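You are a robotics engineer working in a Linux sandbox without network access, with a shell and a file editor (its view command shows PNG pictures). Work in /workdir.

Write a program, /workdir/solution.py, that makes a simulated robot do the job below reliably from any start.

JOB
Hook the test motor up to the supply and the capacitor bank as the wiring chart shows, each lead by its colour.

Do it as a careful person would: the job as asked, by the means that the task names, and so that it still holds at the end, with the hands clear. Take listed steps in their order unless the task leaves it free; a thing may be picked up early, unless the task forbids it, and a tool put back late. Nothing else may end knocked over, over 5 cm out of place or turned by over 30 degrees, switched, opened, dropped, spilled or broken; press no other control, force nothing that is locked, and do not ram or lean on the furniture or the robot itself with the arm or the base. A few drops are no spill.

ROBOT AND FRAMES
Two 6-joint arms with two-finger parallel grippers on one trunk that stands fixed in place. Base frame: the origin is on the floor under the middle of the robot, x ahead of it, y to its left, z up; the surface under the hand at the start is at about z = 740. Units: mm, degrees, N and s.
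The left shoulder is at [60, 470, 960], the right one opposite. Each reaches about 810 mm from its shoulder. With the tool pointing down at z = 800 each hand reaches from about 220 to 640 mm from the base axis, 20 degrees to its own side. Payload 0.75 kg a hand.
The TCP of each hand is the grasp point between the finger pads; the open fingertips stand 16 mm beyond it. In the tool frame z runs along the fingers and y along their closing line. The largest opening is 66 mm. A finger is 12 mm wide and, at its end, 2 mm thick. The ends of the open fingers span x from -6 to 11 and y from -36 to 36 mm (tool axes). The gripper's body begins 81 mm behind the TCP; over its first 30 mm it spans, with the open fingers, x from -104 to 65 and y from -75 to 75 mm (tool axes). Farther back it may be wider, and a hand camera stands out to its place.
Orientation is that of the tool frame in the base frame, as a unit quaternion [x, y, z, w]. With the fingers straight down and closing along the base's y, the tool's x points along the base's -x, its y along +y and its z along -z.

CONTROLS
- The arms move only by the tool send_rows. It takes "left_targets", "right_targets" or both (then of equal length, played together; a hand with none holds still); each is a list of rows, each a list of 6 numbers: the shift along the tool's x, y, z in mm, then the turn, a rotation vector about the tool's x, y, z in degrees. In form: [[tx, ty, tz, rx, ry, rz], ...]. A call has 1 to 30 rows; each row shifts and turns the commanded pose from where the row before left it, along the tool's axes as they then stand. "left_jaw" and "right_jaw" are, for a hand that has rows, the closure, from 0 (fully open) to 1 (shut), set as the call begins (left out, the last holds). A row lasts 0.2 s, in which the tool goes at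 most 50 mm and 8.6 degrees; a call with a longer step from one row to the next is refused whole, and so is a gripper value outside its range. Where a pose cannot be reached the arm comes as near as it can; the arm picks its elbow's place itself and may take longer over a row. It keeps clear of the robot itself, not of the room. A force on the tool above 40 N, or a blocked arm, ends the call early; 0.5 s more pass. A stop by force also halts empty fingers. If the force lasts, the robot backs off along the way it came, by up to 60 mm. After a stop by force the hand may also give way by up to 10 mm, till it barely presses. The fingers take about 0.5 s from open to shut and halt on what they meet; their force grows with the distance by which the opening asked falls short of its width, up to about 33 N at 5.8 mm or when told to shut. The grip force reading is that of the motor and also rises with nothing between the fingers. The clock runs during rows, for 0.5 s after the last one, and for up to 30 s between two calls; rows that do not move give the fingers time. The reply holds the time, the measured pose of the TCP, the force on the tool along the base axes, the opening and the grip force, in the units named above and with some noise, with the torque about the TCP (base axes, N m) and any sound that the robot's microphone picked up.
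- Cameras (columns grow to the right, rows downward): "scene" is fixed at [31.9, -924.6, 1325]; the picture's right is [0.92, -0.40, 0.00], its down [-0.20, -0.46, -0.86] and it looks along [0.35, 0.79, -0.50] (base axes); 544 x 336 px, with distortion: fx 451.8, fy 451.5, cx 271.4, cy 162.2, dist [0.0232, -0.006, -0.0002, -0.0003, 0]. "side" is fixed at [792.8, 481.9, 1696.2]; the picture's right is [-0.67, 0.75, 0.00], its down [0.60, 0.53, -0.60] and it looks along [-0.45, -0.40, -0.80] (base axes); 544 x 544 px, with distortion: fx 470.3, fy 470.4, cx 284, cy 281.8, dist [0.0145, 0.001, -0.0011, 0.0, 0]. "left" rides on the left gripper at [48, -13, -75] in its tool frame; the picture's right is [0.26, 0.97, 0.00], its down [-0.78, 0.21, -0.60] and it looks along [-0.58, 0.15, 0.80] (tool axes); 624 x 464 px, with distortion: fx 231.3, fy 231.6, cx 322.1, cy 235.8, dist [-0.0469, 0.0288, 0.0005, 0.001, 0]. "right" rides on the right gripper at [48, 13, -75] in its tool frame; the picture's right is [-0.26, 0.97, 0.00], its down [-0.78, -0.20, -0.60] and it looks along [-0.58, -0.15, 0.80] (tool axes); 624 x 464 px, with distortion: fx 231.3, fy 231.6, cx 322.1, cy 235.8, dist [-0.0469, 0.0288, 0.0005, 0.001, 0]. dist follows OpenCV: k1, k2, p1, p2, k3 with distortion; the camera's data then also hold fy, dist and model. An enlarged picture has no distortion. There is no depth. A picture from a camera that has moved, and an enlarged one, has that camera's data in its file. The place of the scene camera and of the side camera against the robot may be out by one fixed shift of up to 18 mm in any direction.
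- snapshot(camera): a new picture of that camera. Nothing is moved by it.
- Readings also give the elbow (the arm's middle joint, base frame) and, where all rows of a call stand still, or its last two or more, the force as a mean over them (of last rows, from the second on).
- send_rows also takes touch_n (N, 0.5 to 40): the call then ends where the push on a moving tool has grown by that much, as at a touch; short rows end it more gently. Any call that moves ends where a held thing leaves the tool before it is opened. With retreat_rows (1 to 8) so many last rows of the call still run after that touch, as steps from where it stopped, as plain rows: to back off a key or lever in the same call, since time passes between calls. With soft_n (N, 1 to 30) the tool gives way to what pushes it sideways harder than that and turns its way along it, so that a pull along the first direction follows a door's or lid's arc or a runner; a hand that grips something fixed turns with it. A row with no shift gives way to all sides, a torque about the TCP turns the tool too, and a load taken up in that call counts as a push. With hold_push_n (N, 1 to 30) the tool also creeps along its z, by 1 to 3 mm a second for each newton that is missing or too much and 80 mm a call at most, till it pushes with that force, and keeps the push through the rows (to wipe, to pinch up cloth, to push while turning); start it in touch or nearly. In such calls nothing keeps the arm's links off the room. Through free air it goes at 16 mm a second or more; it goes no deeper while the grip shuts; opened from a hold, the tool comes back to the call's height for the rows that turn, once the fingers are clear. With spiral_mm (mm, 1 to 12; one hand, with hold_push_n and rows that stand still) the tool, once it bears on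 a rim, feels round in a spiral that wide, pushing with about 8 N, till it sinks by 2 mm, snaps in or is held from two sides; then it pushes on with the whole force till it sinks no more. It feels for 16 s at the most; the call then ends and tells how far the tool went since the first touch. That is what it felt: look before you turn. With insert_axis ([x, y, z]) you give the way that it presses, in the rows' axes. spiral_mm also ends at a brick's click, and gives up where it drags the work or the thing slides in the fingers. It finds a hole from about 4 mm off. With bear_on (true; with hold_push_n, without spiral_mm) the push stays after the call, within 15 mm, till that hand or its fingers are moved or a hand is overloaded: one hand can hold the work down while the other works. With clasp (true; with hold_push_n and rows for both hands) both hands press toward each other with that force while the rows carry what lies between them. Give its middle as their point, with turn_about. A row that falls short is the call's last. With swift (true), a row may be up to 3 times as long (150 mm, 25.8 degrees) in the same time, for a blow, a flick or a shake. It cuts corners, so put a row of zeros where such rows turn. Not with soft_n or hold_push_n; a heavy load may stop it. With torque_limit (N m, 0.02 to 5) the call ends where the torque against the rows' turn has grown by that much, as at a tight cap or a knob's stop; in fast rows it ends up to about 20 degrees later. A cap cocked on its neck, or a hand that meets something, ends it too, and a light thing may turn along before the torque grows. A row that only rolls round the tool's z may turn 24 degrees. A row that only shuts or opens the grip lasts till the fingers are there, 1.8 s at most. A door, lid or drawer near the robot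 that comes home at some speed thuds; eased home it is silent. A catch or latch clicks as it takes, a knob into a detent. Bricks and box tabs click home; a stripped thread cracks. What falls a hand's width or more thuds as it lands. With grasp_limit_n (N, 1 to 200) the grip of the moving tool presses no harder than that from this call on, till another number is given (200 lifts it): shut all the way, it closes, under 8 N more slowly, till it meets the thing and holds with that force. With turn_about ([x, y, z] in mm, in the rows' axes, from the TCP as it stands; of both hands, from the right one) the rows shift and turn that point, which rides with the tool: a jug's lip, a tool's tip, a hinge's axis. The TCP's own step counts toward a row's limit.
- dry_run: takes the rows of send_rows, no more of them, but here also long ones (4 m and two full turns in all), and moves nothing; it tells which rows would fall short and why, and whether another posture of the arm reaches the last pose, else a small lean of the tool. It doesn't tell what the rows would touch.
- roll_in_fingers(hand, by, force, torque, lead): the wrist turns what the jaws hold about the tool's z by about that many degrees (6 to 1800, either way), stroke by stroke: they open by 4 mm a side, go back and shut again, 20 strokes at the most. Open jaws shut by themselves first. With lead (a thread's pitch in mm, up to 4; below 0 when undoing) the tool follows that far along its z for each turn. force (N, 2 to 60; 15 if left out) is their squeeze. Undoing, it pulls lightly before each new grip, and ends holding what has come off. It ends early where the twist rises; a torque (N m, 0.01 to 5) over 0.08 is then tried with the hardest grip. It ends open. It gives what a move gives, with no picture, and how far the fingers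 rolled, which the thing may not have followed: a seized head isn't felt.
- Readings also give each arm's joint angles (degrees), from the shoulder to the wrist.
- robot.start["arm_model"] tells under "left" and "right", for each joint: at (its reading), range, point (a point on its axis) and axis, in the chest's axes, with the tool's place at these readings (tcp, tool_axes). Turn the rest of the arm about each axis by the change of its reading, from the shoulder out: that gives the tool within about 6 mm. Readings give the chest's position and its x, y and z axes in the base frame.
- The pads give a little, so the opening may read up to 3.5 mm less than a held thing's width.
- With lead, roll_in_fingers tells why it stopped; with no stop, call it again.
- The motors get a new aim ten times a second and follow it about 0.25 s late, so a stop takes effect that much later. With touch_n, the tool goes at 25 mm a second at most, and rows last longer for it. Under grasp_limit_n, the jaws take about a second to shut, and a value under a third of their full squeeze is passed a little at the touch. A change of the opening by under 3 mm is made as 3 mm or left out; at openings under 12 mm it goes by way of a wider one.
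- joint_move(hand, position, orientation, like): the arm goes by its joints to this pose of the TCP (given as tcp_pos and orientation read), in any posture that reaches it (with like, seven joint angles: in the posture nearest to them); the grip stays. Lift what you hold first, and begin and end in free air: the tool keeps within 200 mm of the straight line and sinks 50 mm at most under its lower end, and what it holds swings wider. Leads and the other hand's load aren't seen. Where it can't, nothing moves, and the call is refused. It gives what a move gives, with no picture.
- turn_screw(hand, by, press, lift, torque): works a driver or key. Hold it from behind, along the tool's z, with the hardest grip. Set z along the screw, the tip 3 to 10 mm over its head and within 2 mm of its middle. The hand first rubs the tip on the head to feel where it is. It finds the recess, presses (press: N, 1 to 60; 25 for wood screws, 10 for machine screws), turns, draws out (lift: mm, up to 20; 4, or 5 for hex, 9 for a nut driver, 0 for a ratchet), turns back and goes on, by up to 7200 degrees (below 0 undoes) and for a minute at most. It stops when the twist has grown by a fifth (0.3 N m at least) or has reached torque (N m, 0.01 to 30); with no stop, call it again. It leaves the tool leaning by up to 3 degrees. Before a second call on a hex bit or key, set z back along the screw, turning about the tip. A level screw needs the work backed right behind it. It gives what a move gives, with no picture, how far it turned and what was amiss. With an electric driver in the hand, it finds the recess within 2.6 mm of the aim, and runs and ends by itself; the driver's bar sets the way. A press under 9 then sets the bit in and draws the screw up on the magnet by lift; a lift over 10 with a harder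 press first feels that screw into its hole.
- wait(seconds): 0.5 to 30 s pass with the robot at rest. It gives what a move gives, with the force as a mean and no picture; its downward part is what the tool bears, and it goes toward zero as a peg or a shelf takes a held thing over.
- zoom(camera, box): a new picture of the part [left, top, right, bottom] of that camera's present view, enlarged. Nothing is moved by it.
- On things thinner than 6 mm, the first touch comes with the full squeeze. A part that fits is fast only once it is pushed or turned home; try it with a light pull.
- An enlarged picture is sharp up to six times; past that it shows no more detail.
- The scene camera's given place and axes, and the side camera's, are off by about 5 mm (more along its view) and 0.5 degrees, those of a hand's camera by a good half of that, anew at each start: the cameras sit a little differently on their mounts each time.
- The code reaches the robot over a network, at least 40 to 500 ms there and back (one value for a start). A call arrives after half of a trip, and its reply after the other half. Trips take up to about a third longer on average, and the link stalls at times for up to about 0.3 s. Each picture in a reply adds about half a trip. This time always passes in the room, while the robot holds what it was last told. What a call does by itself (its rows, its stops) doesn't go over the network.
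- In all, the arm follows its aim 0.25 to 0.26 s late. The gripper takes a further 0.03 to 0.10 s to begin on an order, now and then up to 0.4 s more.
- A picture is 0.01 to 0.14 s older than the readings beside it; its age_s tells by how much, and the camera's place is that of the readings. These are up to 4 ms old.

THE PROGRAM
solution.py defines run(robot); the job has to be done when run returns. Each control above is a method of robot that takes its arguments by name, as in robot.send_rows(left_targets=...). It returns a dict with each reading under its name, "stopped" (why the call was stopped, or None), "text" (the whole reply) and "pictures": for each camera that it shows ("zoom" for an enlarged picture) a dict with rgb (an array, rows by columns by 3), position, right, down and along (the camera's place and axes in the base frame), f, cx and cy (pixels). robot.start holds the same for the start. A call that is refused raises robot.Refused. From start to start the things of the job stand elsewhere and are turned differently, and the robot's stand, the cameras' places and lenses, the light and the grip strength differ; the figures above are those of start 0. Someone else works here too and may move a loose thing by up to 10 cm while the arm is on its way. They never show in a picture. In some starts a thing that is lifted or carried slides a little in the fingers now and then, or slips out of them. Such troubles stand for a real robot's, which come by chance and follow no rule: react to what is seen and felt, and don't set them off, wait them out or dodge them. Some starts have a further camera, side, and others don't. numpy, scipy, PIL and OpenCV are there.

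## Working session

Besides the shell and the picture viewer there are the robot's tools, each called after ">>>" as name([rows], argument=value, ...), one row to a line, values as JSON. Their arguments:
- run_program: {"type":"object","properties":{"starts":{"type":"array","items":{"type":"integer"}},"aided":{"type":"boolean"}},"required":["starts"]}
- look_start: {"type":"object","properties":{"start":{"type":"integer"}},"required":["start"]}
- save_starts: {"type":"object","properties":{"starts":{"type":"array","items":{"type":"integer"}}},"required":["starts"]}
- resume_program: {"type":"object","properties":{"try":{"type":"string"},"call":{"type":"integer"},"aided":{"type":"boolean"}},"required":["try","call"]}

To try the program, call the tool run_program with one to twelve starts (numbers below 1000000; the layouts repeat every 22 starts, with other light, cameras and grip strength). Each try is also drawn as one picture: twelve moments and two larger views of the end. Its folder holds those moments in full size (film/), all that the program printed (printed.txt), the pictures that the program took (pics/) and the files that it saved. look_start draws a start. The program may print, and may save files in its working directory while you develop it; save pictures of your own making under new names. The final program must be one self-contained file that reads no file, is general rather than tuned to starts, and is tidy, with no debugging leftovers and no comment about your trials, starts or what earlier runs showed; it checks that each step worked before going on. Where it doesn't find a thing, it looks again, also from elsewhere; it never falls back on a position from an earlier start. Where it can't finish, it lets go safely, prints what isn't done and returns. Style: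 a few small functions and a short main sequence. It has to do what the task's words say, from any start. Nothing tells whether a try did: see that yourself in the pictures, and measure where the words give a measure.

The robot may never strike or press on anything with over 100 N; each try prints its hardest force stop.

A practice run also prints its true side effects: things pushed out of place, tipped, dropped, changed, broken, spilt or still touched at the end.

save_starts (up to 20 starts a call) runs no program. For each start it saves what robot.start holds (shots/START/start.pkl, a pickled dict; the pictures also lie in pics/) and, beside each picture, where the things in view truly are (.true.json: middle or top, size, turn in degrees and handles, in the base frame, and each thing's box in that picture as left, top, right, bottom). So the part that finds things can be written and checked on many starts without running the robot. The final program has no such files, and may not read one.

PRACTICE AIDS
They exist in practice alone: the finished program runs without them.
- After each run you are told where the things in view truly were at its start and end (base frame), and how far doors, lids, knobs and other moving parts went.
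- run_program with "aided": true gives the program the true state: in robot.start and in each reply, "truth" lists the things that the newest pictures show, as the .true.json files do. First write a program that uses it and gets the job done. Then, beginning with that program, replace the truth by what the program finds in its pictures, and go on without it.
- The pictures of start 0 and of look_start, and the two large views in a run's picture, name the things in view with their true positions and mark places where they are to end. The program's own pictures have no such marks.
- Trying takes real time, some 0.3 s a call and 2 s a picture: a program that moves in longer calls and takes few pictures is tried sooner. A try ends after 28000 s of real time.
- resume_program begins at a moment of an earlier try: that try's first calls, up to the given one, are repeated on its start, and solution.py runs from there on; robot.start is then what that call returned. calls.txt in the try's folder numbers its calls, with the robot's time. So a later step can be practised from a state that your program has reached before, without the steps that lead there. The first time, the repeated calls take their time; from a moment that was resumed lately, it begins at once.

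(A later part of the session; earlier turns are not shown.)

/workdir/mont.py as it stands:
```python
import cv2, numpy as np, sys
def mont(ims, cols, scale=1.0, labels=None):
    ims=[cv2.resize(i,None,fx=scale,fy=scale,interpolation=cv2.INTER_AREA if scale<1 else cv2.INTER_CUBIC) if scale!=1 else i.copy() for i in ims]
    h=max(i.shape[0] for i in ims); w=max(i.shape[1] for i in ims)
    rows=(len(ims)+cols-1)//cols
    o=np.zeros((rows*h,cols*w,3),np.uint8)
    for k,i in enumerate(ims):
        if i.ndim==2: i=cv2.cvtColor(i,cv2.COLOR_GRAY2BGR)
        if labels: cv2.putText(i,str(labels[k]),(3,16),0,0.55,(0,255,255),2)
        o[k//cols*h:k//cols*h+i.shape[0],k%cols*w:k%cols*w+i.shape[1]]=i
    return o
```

```bash
cd /workdir && cat src/f_bench.py src/g_plan.py
```

```text
def hand_pose(heading, lean):
    """The hand pointing down and leaning toward a heading, with its camera on that side."""
    return turn("z", heading) @ turn("y", 180 - lean) @ turn("z", 180)


def hand_points(gap):
    """Points on the outside of the hand, in the tool frame."""
    levels = ((16.5, -5.5, 1.5), (-2, -9, 9), (-20, -13, 17), (-33, -15, 30), (-50, -22, 33), (-70, -22, 33))
    finger = np.vstack([block((6, back), (gap / 2, gap / 2 + thick), (z,)) for z, back, thick in levels])
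    return np.vstack([finger, finger * (1, -1, 1), block((40, 52, 64), (-26, 0, 26), (-64, -80, -100)),
                      block((-25, 25), range(-75, 76, 15), (-78, -111)),
                      block((-104, -80, -55), (-26, 0, 26), (-86, -130)),
                      block((-32, 32), (-32, 32), (-140, -170, -200, -230))])


class Bench:
    """What is known of the bench: where the panel stands, and which sockets hold a plug."""

    def __init__(self, arms):
        self.arms, self.panel, self.sightings, self.filled = arms, None, [], {}
        self.chart_front = {1: 205.0, -1: 205.0}

    @property
    def table(self):
        return self.panel[2, 3] - BOX_HEIGHT

    def solids(self, cords=0):
        """The lower and upper corners of all that stands on the bench, in the panel's frame."""
        floor = -BOX_HEIGHT
        solids = [((-67, y - 69, floor), (35, y + 69, z)) for y, z, _ in BOXES.values()]
        solids += [((35, -65, floor), (202, 65, -20)), ((86, -50, floor), (188, 50, 100))]
        for side, front in self.chart_front.items():
            y = sorted((0, 265 * side))
            solids += [((front + 0.5 * max(top - 90, 0), y[0], floor), (600, y[1], top)) for top in (90, 170, 250, 330)]
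        solids += [(SOCKETS[name] - (8 + cords, 8 + cords, 0), SOCKETS[name] + (8 + cords, 8 + cords, 38 + cords))
                   for name in self.filled]
        return np.array(solids, float)

    def distance(self, points, cords=0):
        """How far each point is from the things on the bench and from the robot's own platform."""
        solids, local = self.solids(cords), place(inv(self.panel), points)[..., None, :]
        outside = np.maximum(solids[:, 0] - local, local - solids[:, 1])
        things = (norm(outside.clip(0), axis=-1) + outside.max(-1).clip(None, 0)).min(-1)
        return np.minimum(things, np.maximum(points[..., 0] - 172, points[..., 2] - 832))

    def in_the_open(self, point):
        """Whether a point is over the bench top and outside the things that stand on it."""
        x, y, _ = place(inv(self.panel), point)
        things = self.solids()[:5, :, :2]
        return -225 < x < 300 and abs(y) < 680 and not np.all((things[:, 0] < (x, y)) & ((x, y) < things[:, 1]), axis=1).any()

    def room(self, pose, gap, cords=0):
        """The room that is left round a hand at this pose; the fingertips may reach the table."""
        local = hand_points(gap)
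        points = place(pose, local)
        above = np.where(local[:, 2] > -30, np.inf, points[:, 2] - self.table)
        return (np.minimum(self.distance(points, cords), above) - 0.04 * norm(local, axis=1)).min()

    def path_room(self, arm, path, gap, cords=0):
        poses = [arm.forward(q) for a, b in zip(path, path[1:])
                 for q in np.linspace(a, b, int(np.abs((b - a) * (3, 3, 3, 1, 1, 1)).max() / 8) + 2)[1:]]
        return min(min(self.room(pose, gap, cords), pose[2, 3] - self.table) for pose in poses)

    def sight_panel(self, arm, view, doubt):
        """Finds the panel in a picture, near where it is expected, and keeps what the picture tells."""
        guess = search_panel(view, self.panel, np.array([3, 3, 3, 1, 1, 1]) * doubt) if doubt > 0.6 else self.panel
        pose, shares = fit_shape([view], SOCKET_RINGS, guess, np.array([4, 4, 4, 1.5, 1.5, 1.5]) * doubt,
                                 dark_edge, [2.5, 1.5, 0.7])
        centres = np.array(list(SOCKETS.values()))[shares > 0.7]
        if len(centres) >= (8 if doubt > 0.6 else 4):
            rays = place(inv(view.camera) @ pose, centres)
            self.sightings.append((arm.name, arm.joints, centres, rays / norm(rays, axis=1)[:, None]))
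            return pose

    def calibrate(self):
        """Finds the joints' offsets, the cameras' seats and the panel's place that agree with all sightings."""
        spread = np.r_[np.tile([1.2, 0.5, 0.7, 3, 2.5, 3, 2.5, 2.5, 2.5, 0.3, 0.3, 0.3], 2), 50, 50, 2, 5]
        prior = np.r_[np.zeros(24), self.panel[:2, 3], PANEL_Z, 0]

        def misses(x):
            self.arms["left"].errors, self.arms["right"].errors = x[:12], x[12:24]
            self.panel = shift(x[24:27]) @ turn("z", x[27])
            cameras = [self.arms[name].forward(q) @ self.arms[name].mount for name, q, _, _ in self.sightings]
            seen = [place(inv(camera) @ self.panel, s[2]) for camera, s in zip(cameras, self.sightings)]
            return np.concatenate([(x - prior) / spread] + [(at / norm(at, axis=1)[:, None] - s[3]).ravel() / 0.004
                                                            for at, s in zip(seen, self.sightings)])

        start = np.r_[self.arms["left"].errors, self.arms["right"].errors, self.panel[:3, 3], azimuth(self.panel[:, 0])]
        best = least_squares(misses, start, x_scale=spread, loss="soft_l1", f_scale=2, ftol=1e-4, max_nfev=30).x
        return np.sqrt(np.mean(misses(best)[len(best):] ** 2))


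def viewpoints(bench, arm, target, distance, turns):
    """Clear postures from which the camera has the target in the open part of its picture, the nearest first."""
    found = []
    for heading, lean in turns:
        pose = hand_pose(heading, lean)
        pose[:3, 3] = target - place(pose, arm.mount[:3, 3] + distance * np.array([-0.31, 0.06 * arm.side, 0.95]))
        if pose[2, 3] > bench.table + 60 and bench.room(pose, 66, cords=40) > 25:
            found += arm.postures(pose, margin=8)
    return sorted(found, key=lambda q: np.abs(q - arm.joints).sum())


def home(arm):
    return max(arm.postures(shift(280, 540 * arm.side, 1040) @ hand_pose(180, 0)), key=lambda q: q[4])


def with_turnover(path):
    """The path with a short step of its own wherever the wrist bends over to the other side."""
    steps = path[:1]
    for a, b in zip(path, path[1:]):
        if a[4] * b[4] < 0:
            straight, bend = a + (b - a) * a[4] / (a[4] - b[4]), np.eye(6)[4] * 12 * np.sign(a[4])
            steps += [straight + bend, straight - bend]
        steps.append(b)
    return steps


def travel(bench, arm, goal):
    """Takes the empty hand to a posture, over whatever is in the way."""
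    start = arm.joints
    up, down = (arm.displaced(q, UP * max(bench.table + 190 - arm.forward(q)[2, 3], 0)) for q in (start, goal))
    enough = min(25, *(bench.room(arm.forward(q), arm.gap, cords=30) - 1 for q in (start, goal)))
    raised = [np.r_[q[0], home(arm)[1:3], q[3:]] for q in (up, down)]
    paths = [with_turnover([start, *via, goal]) for via in ([], [up], [down], [up, down], [up, *raised, down])]
    path = max(paths, key=lambda path: min(bench.path_room(arm, path, arm.gap, cords=30), enough))
    for _, leg in groupby(path, key=lambda q: q[4] > 0):
        first, *rest = leg
        if first is not start:
            arm.swing(first)
        if rest:
            arm.move(*rest, speed=240)


def get_bearings(bench):
    """Finds the panel, and calibrates both arms on it from a round of viewpoints."""
    for arm in bench.arms.values():
        arm.swing(home(arm))
        view = arm.look()
        ground = top_view(view, view.tones, (280, 560 * arm.side - 260), (420, 560 * arm.side + 260), TABLE_Z, 0.2)[0]
        arm.tint = np.median(ground.reshape(-1, 3), axis=0)
    for arm in bench.arms.values():
        if bench.panel is None:
            arm.swing(max(arm.postures(shift(330, 110 * arm.side, 1040) @ hand_pose(180, 5)), key=lambda q: q[4]))
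            bench.panel = spot_panel(arm.look())
        seen = 0
        for heading, lean, distance in CALIBRATION_VIEWS:
            target = place(bench.panel, (-20, 80 * arm.side, 0))
            turns = [((heading + change) * arm.side, lean) for change in (0, -20, 20)]
            for q in viewpoints(bench, arm, target, distance, turns)[:1]:
                travel(bench, arm, q)
                if bench.sight_panel(arm, arm.look(), doubt=3 if seen < 3 else 1) is not None:
                    seen += 1
                    bench.calibrate()
        travel(bench, arm, home(arm))


CALIBRATION_VIEWS = [(-160, 10, 270), (-160, -15, 220), (-100, 20, 230), (-60, 45, 260), (-20, 20, 200),
                     (20, 40, 240), (70, 10, 220), (140, -10, 260)]


OPENING = 28
CORD_LENGTH = 400
# Lean of the hand toward the cord, turn about the vertical and lean to the side, against the lying plug.
PLUGGING_GRIPS = [(lean, *skew, 0) for lean in (35, 28, 20) for skew in ((0, 0), (8, 0), (-8, 0), (0, 12), (0, -12))]
MOVING_GRIPS = [(lean, 0, roll, back) for lean in (35, 20, 0, -20, -35) for roll in (0, 15, -15) for back in (0, 180)]


def hand_on_plug(lean, yaw=0, roll=0, back=0):
    """The hand's pose in the frame of a lying plug, with the fingertips just down on what the plug lies on."""
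    pose = (shift(0, 0, -3) @ turn("x", yaw) @ turn("z", roll) @ turn("y", lean - 90) @ turn("z", back)
            @ shift(0, 0, -11.5))
    tips = place(pose, block((-5.5, 5.5), (-OPENING / 2, OPENING / 2), (16.5,)))
    return shift(-6.5 - tips[:, 0].min(), 0, 0) @ pose


def held_by(grip):
    """The plug's pose in the tool frame once the fingers have squared it."""
    return inv(hand_on_plug(grip[0], back=grip[3]))


def seated(bench, socket, yaw=0.0):
    """A plug's pose in a socket; at no yaw the face that lay up is toward the robot."""
    return bench.panel @ shift(SOCKETS[socket]) @ turn("z", yaw) @ turn("y", 180) @ shift(0, 0, -14)


def ease(bench, arm, q, gap, cords=0):
    """How comfortable a posture is: 0 at best, and less the nearer it is to a thing or to a limit of the arm."""
    room = bench.room(arm.forward(q), gap, cords)
    limits = min((q - arm.low).min(), (arm.high - q).min(), abs(q[4]) - 3, q[2] - arm.crook - 12)
    return -np.inf if room < 0 else min(room - 12, 0) + min(limits - 15, 0)


def plugging_postures(bench, arm, socket, held):
    """Ways to put the held plug into a socket, as (ease, posture, yaw)."""
    found = []
    for yaw in range(-60, 61, 10):
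        for q in arm.postures(seated(bench, socket, yaw) @ inv(held)):
            if any(above[4] * q[4] > 0 for above in arm.postures(shift(25 * UP) @ arm.forward(q))):
                found.append((ease(bench, arm, q, 24) - abs(yaw) / 8, q, yaw))
    return [way for way in found if way[0] > -np.inf]


def grasping_postures(bench, arm, plug, grips):
    """Ways to take a lying plug, as (ease, posture, grip)."""
    flat = lying(plug[:3, 3], azimuth(plug[:, 2]))
    found = [(ease(bench, arm, q, OPENING) - (abs(grip[1]) + abs(grip[2])) / 2, q, grip)
             for grip in grips for q in arm.postures(flat @ hand_on_plug(*grip))]
    return [way for way in found if way[0] > -np.inf]


def trailing(arm, held, start, goal, other_end):
    """From -1 to 1: how well the cord keeps to the side of its other end while the wrist turns."""
    plug = arm.forward((start + goal) / 2) @ held
    across = np.cross(UP, arm.forward((start + goal) / 2)[:3, 2])
    side = np.tanh((other_end - arm.forward(goal)[:3, 3]) @ across / norm(across) / 40)
    return -side * plug[:3, 2] @ across / norm(across)


def direct_plans(bench, plug, socket, other_end, grips=PLUGGING_GRIPS):
    """Ways to take a plug and put it into a socket with one grip, the best first."""
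    plans = []
    for arm in bench.arms.values():
        grasps = grasping_postures(bench, arm, plug, grips)
        goals = {lean: plugging_postures(bench, arm, socket, held_by((lean, 0, 0, 0))) for lean in {g[2][0] for g in grasps}}
        for taking, q, grip in grasps:
            ways = [way for way in goals[grip[0]] if way[1][4] * q[4] > 0]
            if ways:
                putting, goal, _ = max(ways, key=lambda way: way[0])
                score = taking + putting + (grip[0] - 35) / 3 + 8 * (trailing(arm, held_by(grip), q, goal, other_end) - 1)
                plans.append(SimpleNamespace(score=score, arm=arm, plug=plug, grip=grip, posture=q, spot=None))
    return sorted(plans, key=lambda plan: -plan.score)


def carrying_path(bench, arm, goal):
    """Postures that take a held plug up, across while the wrist turns, and down to a goal."""
    start = arm.joints
    a, b = arm.forward(start)[:3, 3], arm.forward(goal)[:3, 3]
    paths = []
    for height in (130, 160, 190, 220):
        path = []
        for share in np.linspace(0, 1, 7):
            q = start + share * (goal - start)
            path.append(arm.displaced(q, np.r_[(a + share * (b - a))[:2], bench.table + height] - arm.forward(q)[:3, 3]))
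        paths.append(path)
    return max(paths, key=lambda path: min(bench.path_room(arm, path, 12, cords=20), 10)) + [goal]
```

```bash
cd /workdir && cat src/h_act.py exp/e6.py exp/hook.py; cat mock.py
```

```text
SURVEYS = [(110, 330), (110, -330), (60, 500), (60, -500), (-130, 200), (-130, -200), (130, 170), (130, -170),
           (-130, 0), (-130, 420), (-130, -420)]


def use_arm(bench, arm):
    """Sends the other arm out of the way."""
    for other in bench.arms.values():
        if other is not arm and np.abs(other.joints - home(other)).max() > 5:
            travel(bench, other, home(other))


def look_at(bench, target, distance):
    """Takes the nearer hand to where it sees a point from above, and gives that arm, if either can."""
    for arm in sorted(bench.arms.values(), key=lambda arm: -arm.side * target[1]):
        for q in viewpoints(bench, arm, target, distance, product(range(0, 360, 30), (18, 35)))[:1]:
            use_arm(bench, arm)
            travel(bench, arm, q)
            return arm


def find_plugs(bench, colour, count, near):
    """Looks round the bench, beginning near a point, for loose plugs of a colour."""
    plugs, more = [], 2
    targets = [place(bench.panel, (x, y, -BOX_HEIGHT)) for x, y in SURVEYS]
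    while targets and len(plugs) < count and more:
        more -= bool(plugs)
        targets.sort(key=lambda target: norm(target - (plugs[0][:3, 3] if plugs else near)))
        target = targets.pop(0)
        arm = look_at(bench, target, 300)
        if arm is None:
            continue
        spots = [pose[:3, 3] for _, pose in spot_lying(arm.look(), colour, target, 300, bench.table)]
        for spot in [spot for spot in spots if bench.in_the_open(spot)][:5]:
            if len(plugs) < count and all(norm(place(plug, (0, 0, -8)) - spot) > 24 for plug in plugs):
                plug = measure_lying(arm.look(spot, 90), colour, spot, bench.table)
                if plug is not None and all(norm((plug - known)[:3, 3]) > 10 for known in plugs):
                    plugs.append(plug)
    return plugs


def touch_down(arm, pose):
    """Lowers the hand to a pose, and on till the fingertips rest lightly on what is under them."""
    for depth in (3, 6, 9):
        goal = arm.toward(shift(-depth * UP) @ pose)
        arm.drive([goal - SAG + np.sign(goal - arm.joints) * SLACK], speed=30)
        if arm.pose[2, 3] > pose[2, 3] - depth + 1.5:
            break
    arm.drive([arm.joints - SAG + np.sign(goal - arm.joints) * SLACK], speed=30)


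def measure_held(arm, colour, held):
    """Where the plug is between the fingers, if it still is."""
    if not 10 < arm.gap < 14:
        return None
    view = arm.look(place(arm.pose @ held, (0, 0, 4)), 64)
    pose, shares = fit_shape([view], PLUG, view.hand @ held, (1.5, 1.5, 4, 1.5, 6, 1.5), plug_edge(colour), (4, 2, 1, 0.5))
    log('  held', view.n, untwist(inv(view.hand @ held) @ pose), shares)
    return inv(view.hand) @ pose if shares[0] > 0.45 else None


def let_go(arm, back=55):
    """Opens the fingers a little and draws them back along their length."""
    arm.grip(25)
    arm.move(*(arm.toward(arm.pose @ shift(0, 0, -way)) for way in (back / 2, back)), speed=80)


def pick(bench, colour, plan):
    """Takes a lying plug and lifts it; gives its pose in the tool frame, or None with the hand empty."""
    arm, plug, q = plan.arm, plan.plug, plan.posture
    use_arm(bench, arm)
    arm.grip(OPENING)
    travel(bench, arm, arm.displaced(q, 70 * UP))
    for width, height in ((110, 25), (70, 6)):
        plug = measure_lying(arm.look(plug[:3, 3], width), colour, plug[:3, 3], plug[2, 3] - 6.5)
        log('  hover', len(_views)-1, None if plug is None else untwist(inv(plan.plug) @ plug))
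        if plug is None or norm((plug - plan.plug)[:3, 3]) > 15 or plug[:3, 2] @ plan.plug[:3, 2] < 0.95:
            return None
        hand = lying(plug[:3, 3], azimuth(plug[:, 2])) @ hand_on_plug(*plan.grip)
        arm.settle(shift(height * UP) @ hand, within=height / 5)
    touch_down(arm, hand)
    log('  down', untwist(inv(hand) @ arm.pose), (arm.pose-hand)[2,3], arm.force)
    arm.grip(0)
    arm.move(arm.displaced(arm.joints, 45 * UP), speed=80)
    log('  gap', arm.gap)
    held = measure_held(arm, colour, held_by(plan.grip))
    if held is None:
        arm.move(arm.toward(shift(3 * UP) @ hand), speed=80)
        let_go(arm)
    return held


def depth_in(arm, held, goal):
    """How far the pin is in its socket: 14 mm when the plug is home."""
    return 14 + place(inv(goal) @ arm.pose @ held, (0, 0, 0))[2]


def aim_at(bench, arm, colour, socket, yaw, held):
    """Brings the pin close over its socket; gives the plug's poses in the tool and when home, as last seen."""
    goal = seated(bench, socket, yaw)
    for height in (22, 7):
        arm.settle(goal @ shift(0, 0, 14 - height), held @ shift(0, 0, 28), within=height / 7)
        held = measure_held(arm, colour, held)
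        if held is None:
            return None, None
        view = arm.look()
        view.hide(PLUG, [view.hand @ held] + [seated(bench, name, turned) for name, turned in bench.filled.items()])
        panel, shares = fit_shape([view], SOCKET_RINGS, bench.panel, (2, 2, 2, 0.7, 0.7, 0.7), dark_edge, (2.5, 1.5, 0.7))
        goal = panel @ inv(bench.panel) @ seated(bench, socket, yaw)
        log('  aim', view.n, (goal - seated(bench, socket, yaw))[:3, 3], untwist(inv(bench.panel) @ panel)[3:], (shares > 0.6).sum(), shares[list(SOCKETS).index(socket)])
    return held, goal


def enter(arm, held, goal):
    """Lowers the pin into the mouth of its socket; tells whether it went in."""
    tip = held @ shift(0, 0, 28)
    arm.settle(goal @ shift(0, 0, 11), tip, within=0.5, speed=30)
    log('  over', untwist(inv(goal) @ arm.pose @ tip), arm.force)
    for depth in (-1, 1, 3, 5, 6):
        arm.move(arm.toward(goal @ shift(0, 0, 14 + depth), point=tip), speed=30)
        log('  enter', depth, untwist(inv(goal @ shift(0,0,14)) @ arm.pose @ tip), arm.force)
        if depth_in(arm, held, goal) > 4:
            return True
    return False


def press_home(arm, held, goal):
    """Pushes the plug straight down, harder and harder, till it snaps in; then takes the load off."""
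    arm.heard, point, aim = "", held @ shift(0, 0, 22), arm.pose @ held
    for force in (10, 17, 23, 27, 30, 32, 34, 35, 36, 36.5, 37, 37):
        stopped = arm.bear(-force * UP, aim, point)
        log('  press', force, untwist(inv(goal @ shift(0,0,14)) @ arm.pose @ held @ shift(0,0,28)), arm.force, arm.heard, stopped)
        if "snap" in arm.heard or stopped:
            break
    for force in (12, 3, 0):
        arm.bear(-force * UP, aim, point)
    log('  unload', untwist(inv(goal @ shift(0,0,14)) @ arm.pose @ held @ shift(0,0,28)), arm.force)
    return "snap" in arm.heard


def plug_in(bench, arm, colour, socket, held):
    """Carries the held plug to a socket and seats it; tells whether it did."""
    ways = [way for way in plugging_postures(bench, arm, socket, held) if way[1][4] * arm.joints[4] > 0]
    if not ways:
        log('  no way')
        return False
    _, q, yaw = max(ways, key=lambda way: way[0] - np.abs(way[1] - arm.joints).max() / 50)
    log('  carry', arm.joints, q, yaw)
    arm.move(*carrying_path(bench, arm, arm.displaced(q, 55 * UP)), speed=150)
    for _ in range(3):
        held, goal = aim_at(bench, arm, colour, socket, yaw, held)
        if held is None:
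            return False
        if enter(arm, held, goal) and press_home(arm, held, goal):
            let_go(arm)
            bench.filled[socket] = yaw
            return True
    return False
LEADS=[("red","230 V","U1"),("blue","N","U2"),("black","COM","Z1"),("green","EARTH","PE"),("yellow","20 uF","Z2")]
def run(robot):
    bench=Bench({n:Arm(robot,n) for n in('left','right')}); get_bearings(bench)
    log(untwist(bench.panel),*[a.errors for a in bench.arms.values()])
    for colour,*sockets in LEADS:
        near=place(bench.panel,(110,330*np.sign(SOCKETS[sockets[0]][1]),-48))
        for k,socket in enumerate(sockets):
            checkpoint(colour+' '+socket)
            for attempt in range(2):
                plugs=find_plugs(bench,colour,2-k,near); log(' plugs',[(place(inv(bench.panel),p[:3,3]).round(),round(azimuth(p[:,2]))) for p in plugs])
                plans=[p for plug in plugs for p in direct_plans(bench,plug,socket,plug[:3,3] if k==0 else seated(bench,sockets[0])[:3,3])]
                if not plans: log(' no plan'); break
                plan=max(plans,key=lambda p:p.score); log(' plan',plan.score,plan.arm.name,plan.grip,plan.posture); near=plan.plug[:3,3]
                held=pick(bench,colour,plan)
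                if held is None: continue
                ok=plug_in(bench,plan.arm,colour,socket,held); log(' seated',ok); overview(socket)
                if not ok: let_go(plan.arm)
                if ok: break
            if socket not in bench.filled: break
    for a in bench.arms.values(): travel(bench,a,home(a))
    overview('end')

# ---- dev hooks
import pickle,sys,os,time
np.set_printoptions(precision=1,suppress=True,linewidth=200)
_log=open('log.txt','w',buffering=1); _views=[]; _state={'calls':0,'bench':None,'robot':None}
def log(*a): print(*[round(float(x),2) if isinstance(x,(float,np.floating)) else x for x in a],file=_log)
_look=Arm.look
def _look2(self,*a,**k):
    v=_look(self,*a,**k); os.makedirs('views',exist_ok=True); v.n=len(_views); b=_state['bench']; f=sys._getframe(1)
    pic=dict(v.picture); pic['rgb']=cv2.imencode('.png',pic['rgb'])[1]
    pickle.dump(dict(pic=pic,camera=v.camera,hand=v.hand,gap=v.gap,tint=v.tint,arm=self.name,q=self.joints,cmd=self.command,mount=self.mount,clock=self.reply['clock'],args=a,
        panel=b and b.panel,filled=b and dict(b.filled),caller=f.f_code.co_name,loc={k:x for k,x in f.f_locals.items() if isinstance(x,(str,np.ndarray,int,float))}),open('views/%03d.pkl'%v.n,'wb')); _views.append(1)
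    return v
Arm.look=_look2
class _Count:
    def __init__(s,r): s.r=r; s.start=r.start; s.Refused=r.Refused
    def __getattr__(s,n):
        f=getattr(s.r,n)
        def g(**k):
            _state['calls']+=1; r=f(**k)
            if r.get('stopped'): log('  !! stopped',n,r['stopped'],sys._getframe(3).f_code.co_name)
            for l in r.get('text','').splitlines():
                if not l.startswith(('left','right','chest','clock','scene','side','zoom')) and l.strip() and n not in('snapshot','zoom'): log('  ..',l[:200])
            return r
        return g
_ainit=Arm.__init__
def _ainit2(self,robot,name):
    if _state['robot'] is None: _state['robot']=_Count(robot)
    _ainit(self,_state['robot'],name)
Arm.__init__=_ainit2
_binit=Bench.__init__
def _binit2(self,*a): _binit(self,*a); _state['bench']=self
Bench.__init__=_binit2
def checkpoint(tag):
    b=_state['bench']; r=_state['robot'].wait(seconds=0.5); log('CHECKPOINT',tag,'call',_state['calls'],'clock',r['clock'],'view',len(_views))
    pickle.dump((_state['calls'],{k:v for k,v in b.__dict__.items() if k!='arms'},{n:{k:v for k,v in a.__dict__.items() if k!='robot'} for n,a in b.arms.items()}),open('cp_%d.pkl'%_state['calls'],'wb'))
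def restore(robot,path):
    _state['calls'],B,A=pickle.load(open(path,'rb')); _state['robot']=_Count(robot); arms={}
    for n,d in A.items(): a=arms[n]=Arm.__new__(Arm); a.__dict__.update(d); a.robot=_state['robot']
    b=Bench(arms); b.__dict__.update(B); return b
def overview(tag=''):
    r=_state['robot']; b=_state['bench']; cam='side' if 'side' in r.start.get('pictures',{}) else 'scene'
    p=r.start['pictures'].get(cam)
    if p is None: return
    v=View(p); c=v.project(place(b.panel,(0,0,0))); h=v.pixels_per_mm(b.panel[:3,3])*330
    im=r.zoom(camera=cam,box=[int(max(c[0]-h,0)),int(max(c[1]-h*.85,0)),int(min(c[0]+h,v.size[0])),int(min(c[1]+h*.75,v.size[1]))])['pictures']['zoom']['rgb']
    os.makedirs('over',exist_ok=True); cv2.imwrite('over/%04d_%s.jpg'%(_state['calls'],tag.replace(' ','')),im[...,::-1])
"""kinematic stand-in: python3 mock.py [start]; runs solution.py in /tmp/mock"""
import pickle,runpy,os,sys,numpy as np
from scipy.spatial.transform import Rotation
st=sys.argv[1] if len(sys.argv)>1 else '0'
os.makedirs('/tmp/mock',exist_ok=True); os.chdir('/tmp/mock')
S=runpy.run_path('/workdir/solution.py')
class Rb:
    class Refused(Exception): pass
    def __init__(s):
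        s.start=pickle.load(open(f'/workdir/shots/{st}/start.pkl','rb')); s.arms={n:S['Arm'].__new__(S['Arm']) for n in('left','right')}; [S['_ainit'](a,s,n) for n,a in s.arms.items()]; s.r={k:v for k,v in s.start.items() if k!='pictures'}; s.n=0
    def rep(s):
        s.n+=1
        for n,a in s.arms.items():
            q=a.command+S['SAG']; T=a.chain(q); a.joints=q
            s.r.update({n+'_tcp_pos':T[:3,3].tolist(),n+'_orientation':Rotation.from_matrix(T[:3,:3]).as_quat().tolist(),n+'_joint angles':np.insert(q,2,0).tolist(),n+'_finger_gap':a.gap,n+'_mean force':[0,0,0]})
        return dict(s.r,stopped=None,text="")
    def send_rows(s,**k):
        for n,a in s.arms.items():
            if n+'_jaw' in k: a.gap=max(66*(1-k[n+'_jaw']),11.9)
            R=k.get(n+'_targets',[]); assert len(R)<=30
            for r in R:
                assert np.linalg.norm(r[:3])<=50 and np.linalg.norm(r[3:])<=8.6,r
                a.command=a.toward(a.chain(a.command)@S['twist'](r),a.command)
        return s.rep()
    def wait(s,seconds): return s.rep()
    def joint_move(s,hand,position,orientation,like):
        s.arms[hand].command=np.delete(like,2); return s.rep()
    def snapshot(s,camera):
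        p=dict(s.start['pictures'][camera])
        if camera in s.arms:
            c=s.arms[camera].pose@s.arms[camera].mount; p.update(position=c[:3,3],right=c[:3,0],down=c[:3,1],along=c[:3,2])
        return dict(pictures={camera:p})
    def zoom(s,camera,box): return dict(pictures={'zoom':s.snapshot(camera)['pictures'][camera]})
    def wait(s,seconds): return s.rep()
G=S['run'].__globals__; U2=pickle.load(open('/workdir/U2.pkl','rb')); PL=pickle.load(open('/workdir/plugs.pkl','rb'))[int(st)%22]
def gb(b):
    b.panel=G['shift'](*U2[int(st)%22][:2],788)
    for a in b.arms.values(): a.tint=np.zeros(3); a.swing(G['home'](a))
G['get_bearings']=gb
G['spot_lying']=lambda v,c,m,r,f:[(1.4,p) for k,p in PL if k==c]
G['measure_lying']=lambda v,c,m,f,reach=40:min([p for k,p in PL if k==c],key=lambda p:np.linalg.norm(p[:3,3]-m))
G['fit_shape']=lambda v,parts,g,*a,**k:(g,np.ones(len(parts)))
_b=G['Arm'].bear
def bear(s,f,*a): r=_b(s,f*0.02,*a); s.heard='snap'; return r
G['Arm'].bear=bear
r=Rb(); S['run'](r); print('mock done',r.n)
```

```bash
cd /workdir; cat show.py dev.py t19.py t20.py t23.py; ls runs | tail -20; ls runs/015_start0 runs/015_start0/over
```

```text
"""show.py run n n n ... : montage of saved views with the model drawn where known"""
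from dev import *
def show(items,w=312,cols=5,like=False):
    ims=[]
    for r,n in items:
        v=loadv(r,n); im=v.picture['rgb'][...,::-1].copy(); L=v.d.get('loc',{}); c=L.get('colour')
        if np.mean(im)<70: im=np.uint8((im/255.)**.6*255)
        if v.d['caller']=='measure_held':
            P,sh=fit_shape([v],PLUG,v.hand@L['held'],(1.5,1.5,4,1.5,6,1.5),plug_edge(c),(4,2,1,.5)); draw(v,PLUG,P,im)
        if v.d['caller']=='aim_at': draw(v,SOCKET_RINGS,v.d['panel'],im)
        if v.d['caller']=='pick': draw(v,PLUG[:1],L['plug'],im)
        h=int(w*464/624); im=cv2.resize(im,(w,h),interpolation=cv2.INTER_AREA); cv2.putText(im,'%s:%d'%(r.split('start')[1],n),(3,14),0,.5,(0,255,255),1); ims.append(im)
        if like and c: ims.append(cv2.resize(np.uint8(v.likeness(c)*255),(w,h)))
    cv2.imwrite('v/a.png',mont(ims,cols))
if __name__=='__main__':
    items=[]; o={}
    for a in sys.argv[1:]:
        if '=' in a: k,x=a.split('='); o[k]=int(x)
        elif '_' in a: r=a.replace('_','_start')
        else: items+=[(r,n) for n in (range(int(a.split('-')[0]),int(a.split('-')[-1])+1))]
    show(items,**o)
import glob,pickle,json,time,sys
exec(''.join(open(f).read() for f in sorted(glob.glob('/workdir/src/[a-y]_*.py'))))
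from mont import mont
log=print
np.set_printoptions(precision=2,suppress=True,linewidth=200)
def draw(view,parts,pose,im=None,col=(255,0,255)):
    im=view.picture['rgb'][...,::-1].copy() if im is None else im
    for part in parts:
        h=cv2.convexHull((view.project(place(pose,part))*16).clip(-1e6,1e6).astype(np.int32)); cv2.polylines(im,[h],True,col,1,cv2.LINE_AA,4)
    return im
def crop(view,im,point,mm=40,out=260):
    u=view.project(np.array(point)); s=out/(2*mm*view.pixels_per_mm(np.array(point)))
    return cv2.warpAffine(im,np.array([[s,0,out/2-s*u[0]],[0,s,out/2-s*u[1]]]),(out,out))
def loadv(run,n):
    d=pickle.load(open(f'/workdir/runs/{run}/views/{n:03d}.pkl','rb')); d['pic']['rgb']=d['pic']['rgb'] if d['pic']['rgb'].ndim==3 else cv2.imdecode(d['pic']['rgb'],1); v=View(d['pic'],d['camera'],d['hand'],d['gap'],d['tint']); v.d=d; return v
def rpics(run,pat='*'): return [cv2.imread(f) for f in sorted(glob.glob(f'/workdir/runs/{run}/pics/{pat}.png')) if '/000_' not in f]
from dev import *
class R: pass
def bench_for(l):
    r=R(); r.start=pickle.load(open(f'shots/{l}/start.pkl','rb')); b=Bench({n:Arm(r,n) for n in('left','right')}); b.panel=shift(*U2[l][:2],788); return b
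U2=pickle.load(open('U2.pkl','rb')); PL=pickle.load(open('plugs.pkl','rb'))
if __name__=='__main__':
    print(U2[0],PL[0])
from t19 import *
S={"red":("230 V","U1"),"blue":("N","U2"),"black":("COM","Z1"),"green":("EARTH","PE"),"white":("TH","TEMP")}
t=time.time()
for l in range(22):
    b=bench_for(l); out='%2d (%3.0f,%4.0f) '%(l,*U2[l][:2])
    for c in S:
        P=[p for k,p in PL[l] if k==c]; out+=' '+c[:3]+':'
        for s in S[c]:
            for p in P:
                oe=p[:3,3] if s==S[c][0] else seated(b,S[c][0])[:3,3]
                D=direct_plans(b,p,s,oe); out+=('%s%3.0f '%(D[0].arm.name[0],-D[0].score) if D else ' --  ')
            if len(P)<2: out+='     '
    print(out)
print(time.time()-t)
from dev import *
def groups(runs):
    for r in runs:
        G=[]
        for f in sorted(glob.glob(f'runs/{r}/views/*.pkl')):
            d=pickle.load(open(f,'rb'))
            if d['caller']=='pick' and G: yield r,G; G=[]
            if d['caller']=='measure_held': G.append(int(f[-7:-4]))
        if G: yield r,G
if __name__=='__main__':
  GS=[(r,[loadv(r,n) for n in G[:5]],G) for r,G in groups(['015_start0','015_start2','015_start5','015_start20']) if len(G)>=3]
  for mode in ('both','near','none'):
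    dev=[];S=[]
    for r,V,G in GS:
        out=[]; h0=V[0].d['loc']['held']; c=V[0].d['loc']['colour']; side=1 if V[0].d['arm']=='left' else -1
        for v in V:
            v.hidden[:]=0; v.maps={}
            if mode!='none': v.hide(finger(v.gap,-side)+(finger(v.gap,side) if mode=='both' else []),[v.hand])
            P,sh=fit_shape([v],PLUG,v.hand@h0,(2.5,1.5,4,1.5,6,1.5),plug_edge(c),(4,2,1,.5,.4)); out.append(untwist(inv(v.hand@h0@shift(0,0,28))@P@shift(0,0,28))); S.append(sh)
        out=np.array(out); dev.append(out-np.median(out,0))
        if mode=='none': print(r,c,G[0],'x',out[:,0],'pitch',out[:,4],'y %.1f'%out[0,1])
    D=np.vstack(dev); print(mode,'rms',np.sqrt((D**2).mean(0)),'shares',np.mean(S,0),np.min(S,0))
008_start0
009_start0
010_start0
011_start0
012_start0
012_start20
012_start4
012_start5
013_start0
013_start20
013_start4
013_start5
014_start2
014_start20
014_start4
014_start5
015_start0
015_start2
015_start20
015_start5
runs/015_start0:
calls.txt
cp_145.pkl
cp_189.pkl
cp_254.pkl
cp_279.pkl
cp_362.pkl
cp_366.pkl
cp_434.pkl
cp_49.pkl
cp_95.pkl
film
film.png
log.txt
over
pics
printed.txt
solution.py
views

runs/015_start0/over:
0094_230V.jpg
0144_U1.jpg
0188_N.jpg
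0253_U2.jpg
0361_EARTH.jpg
0433_20uF.jpg
0440_end.jpg
```

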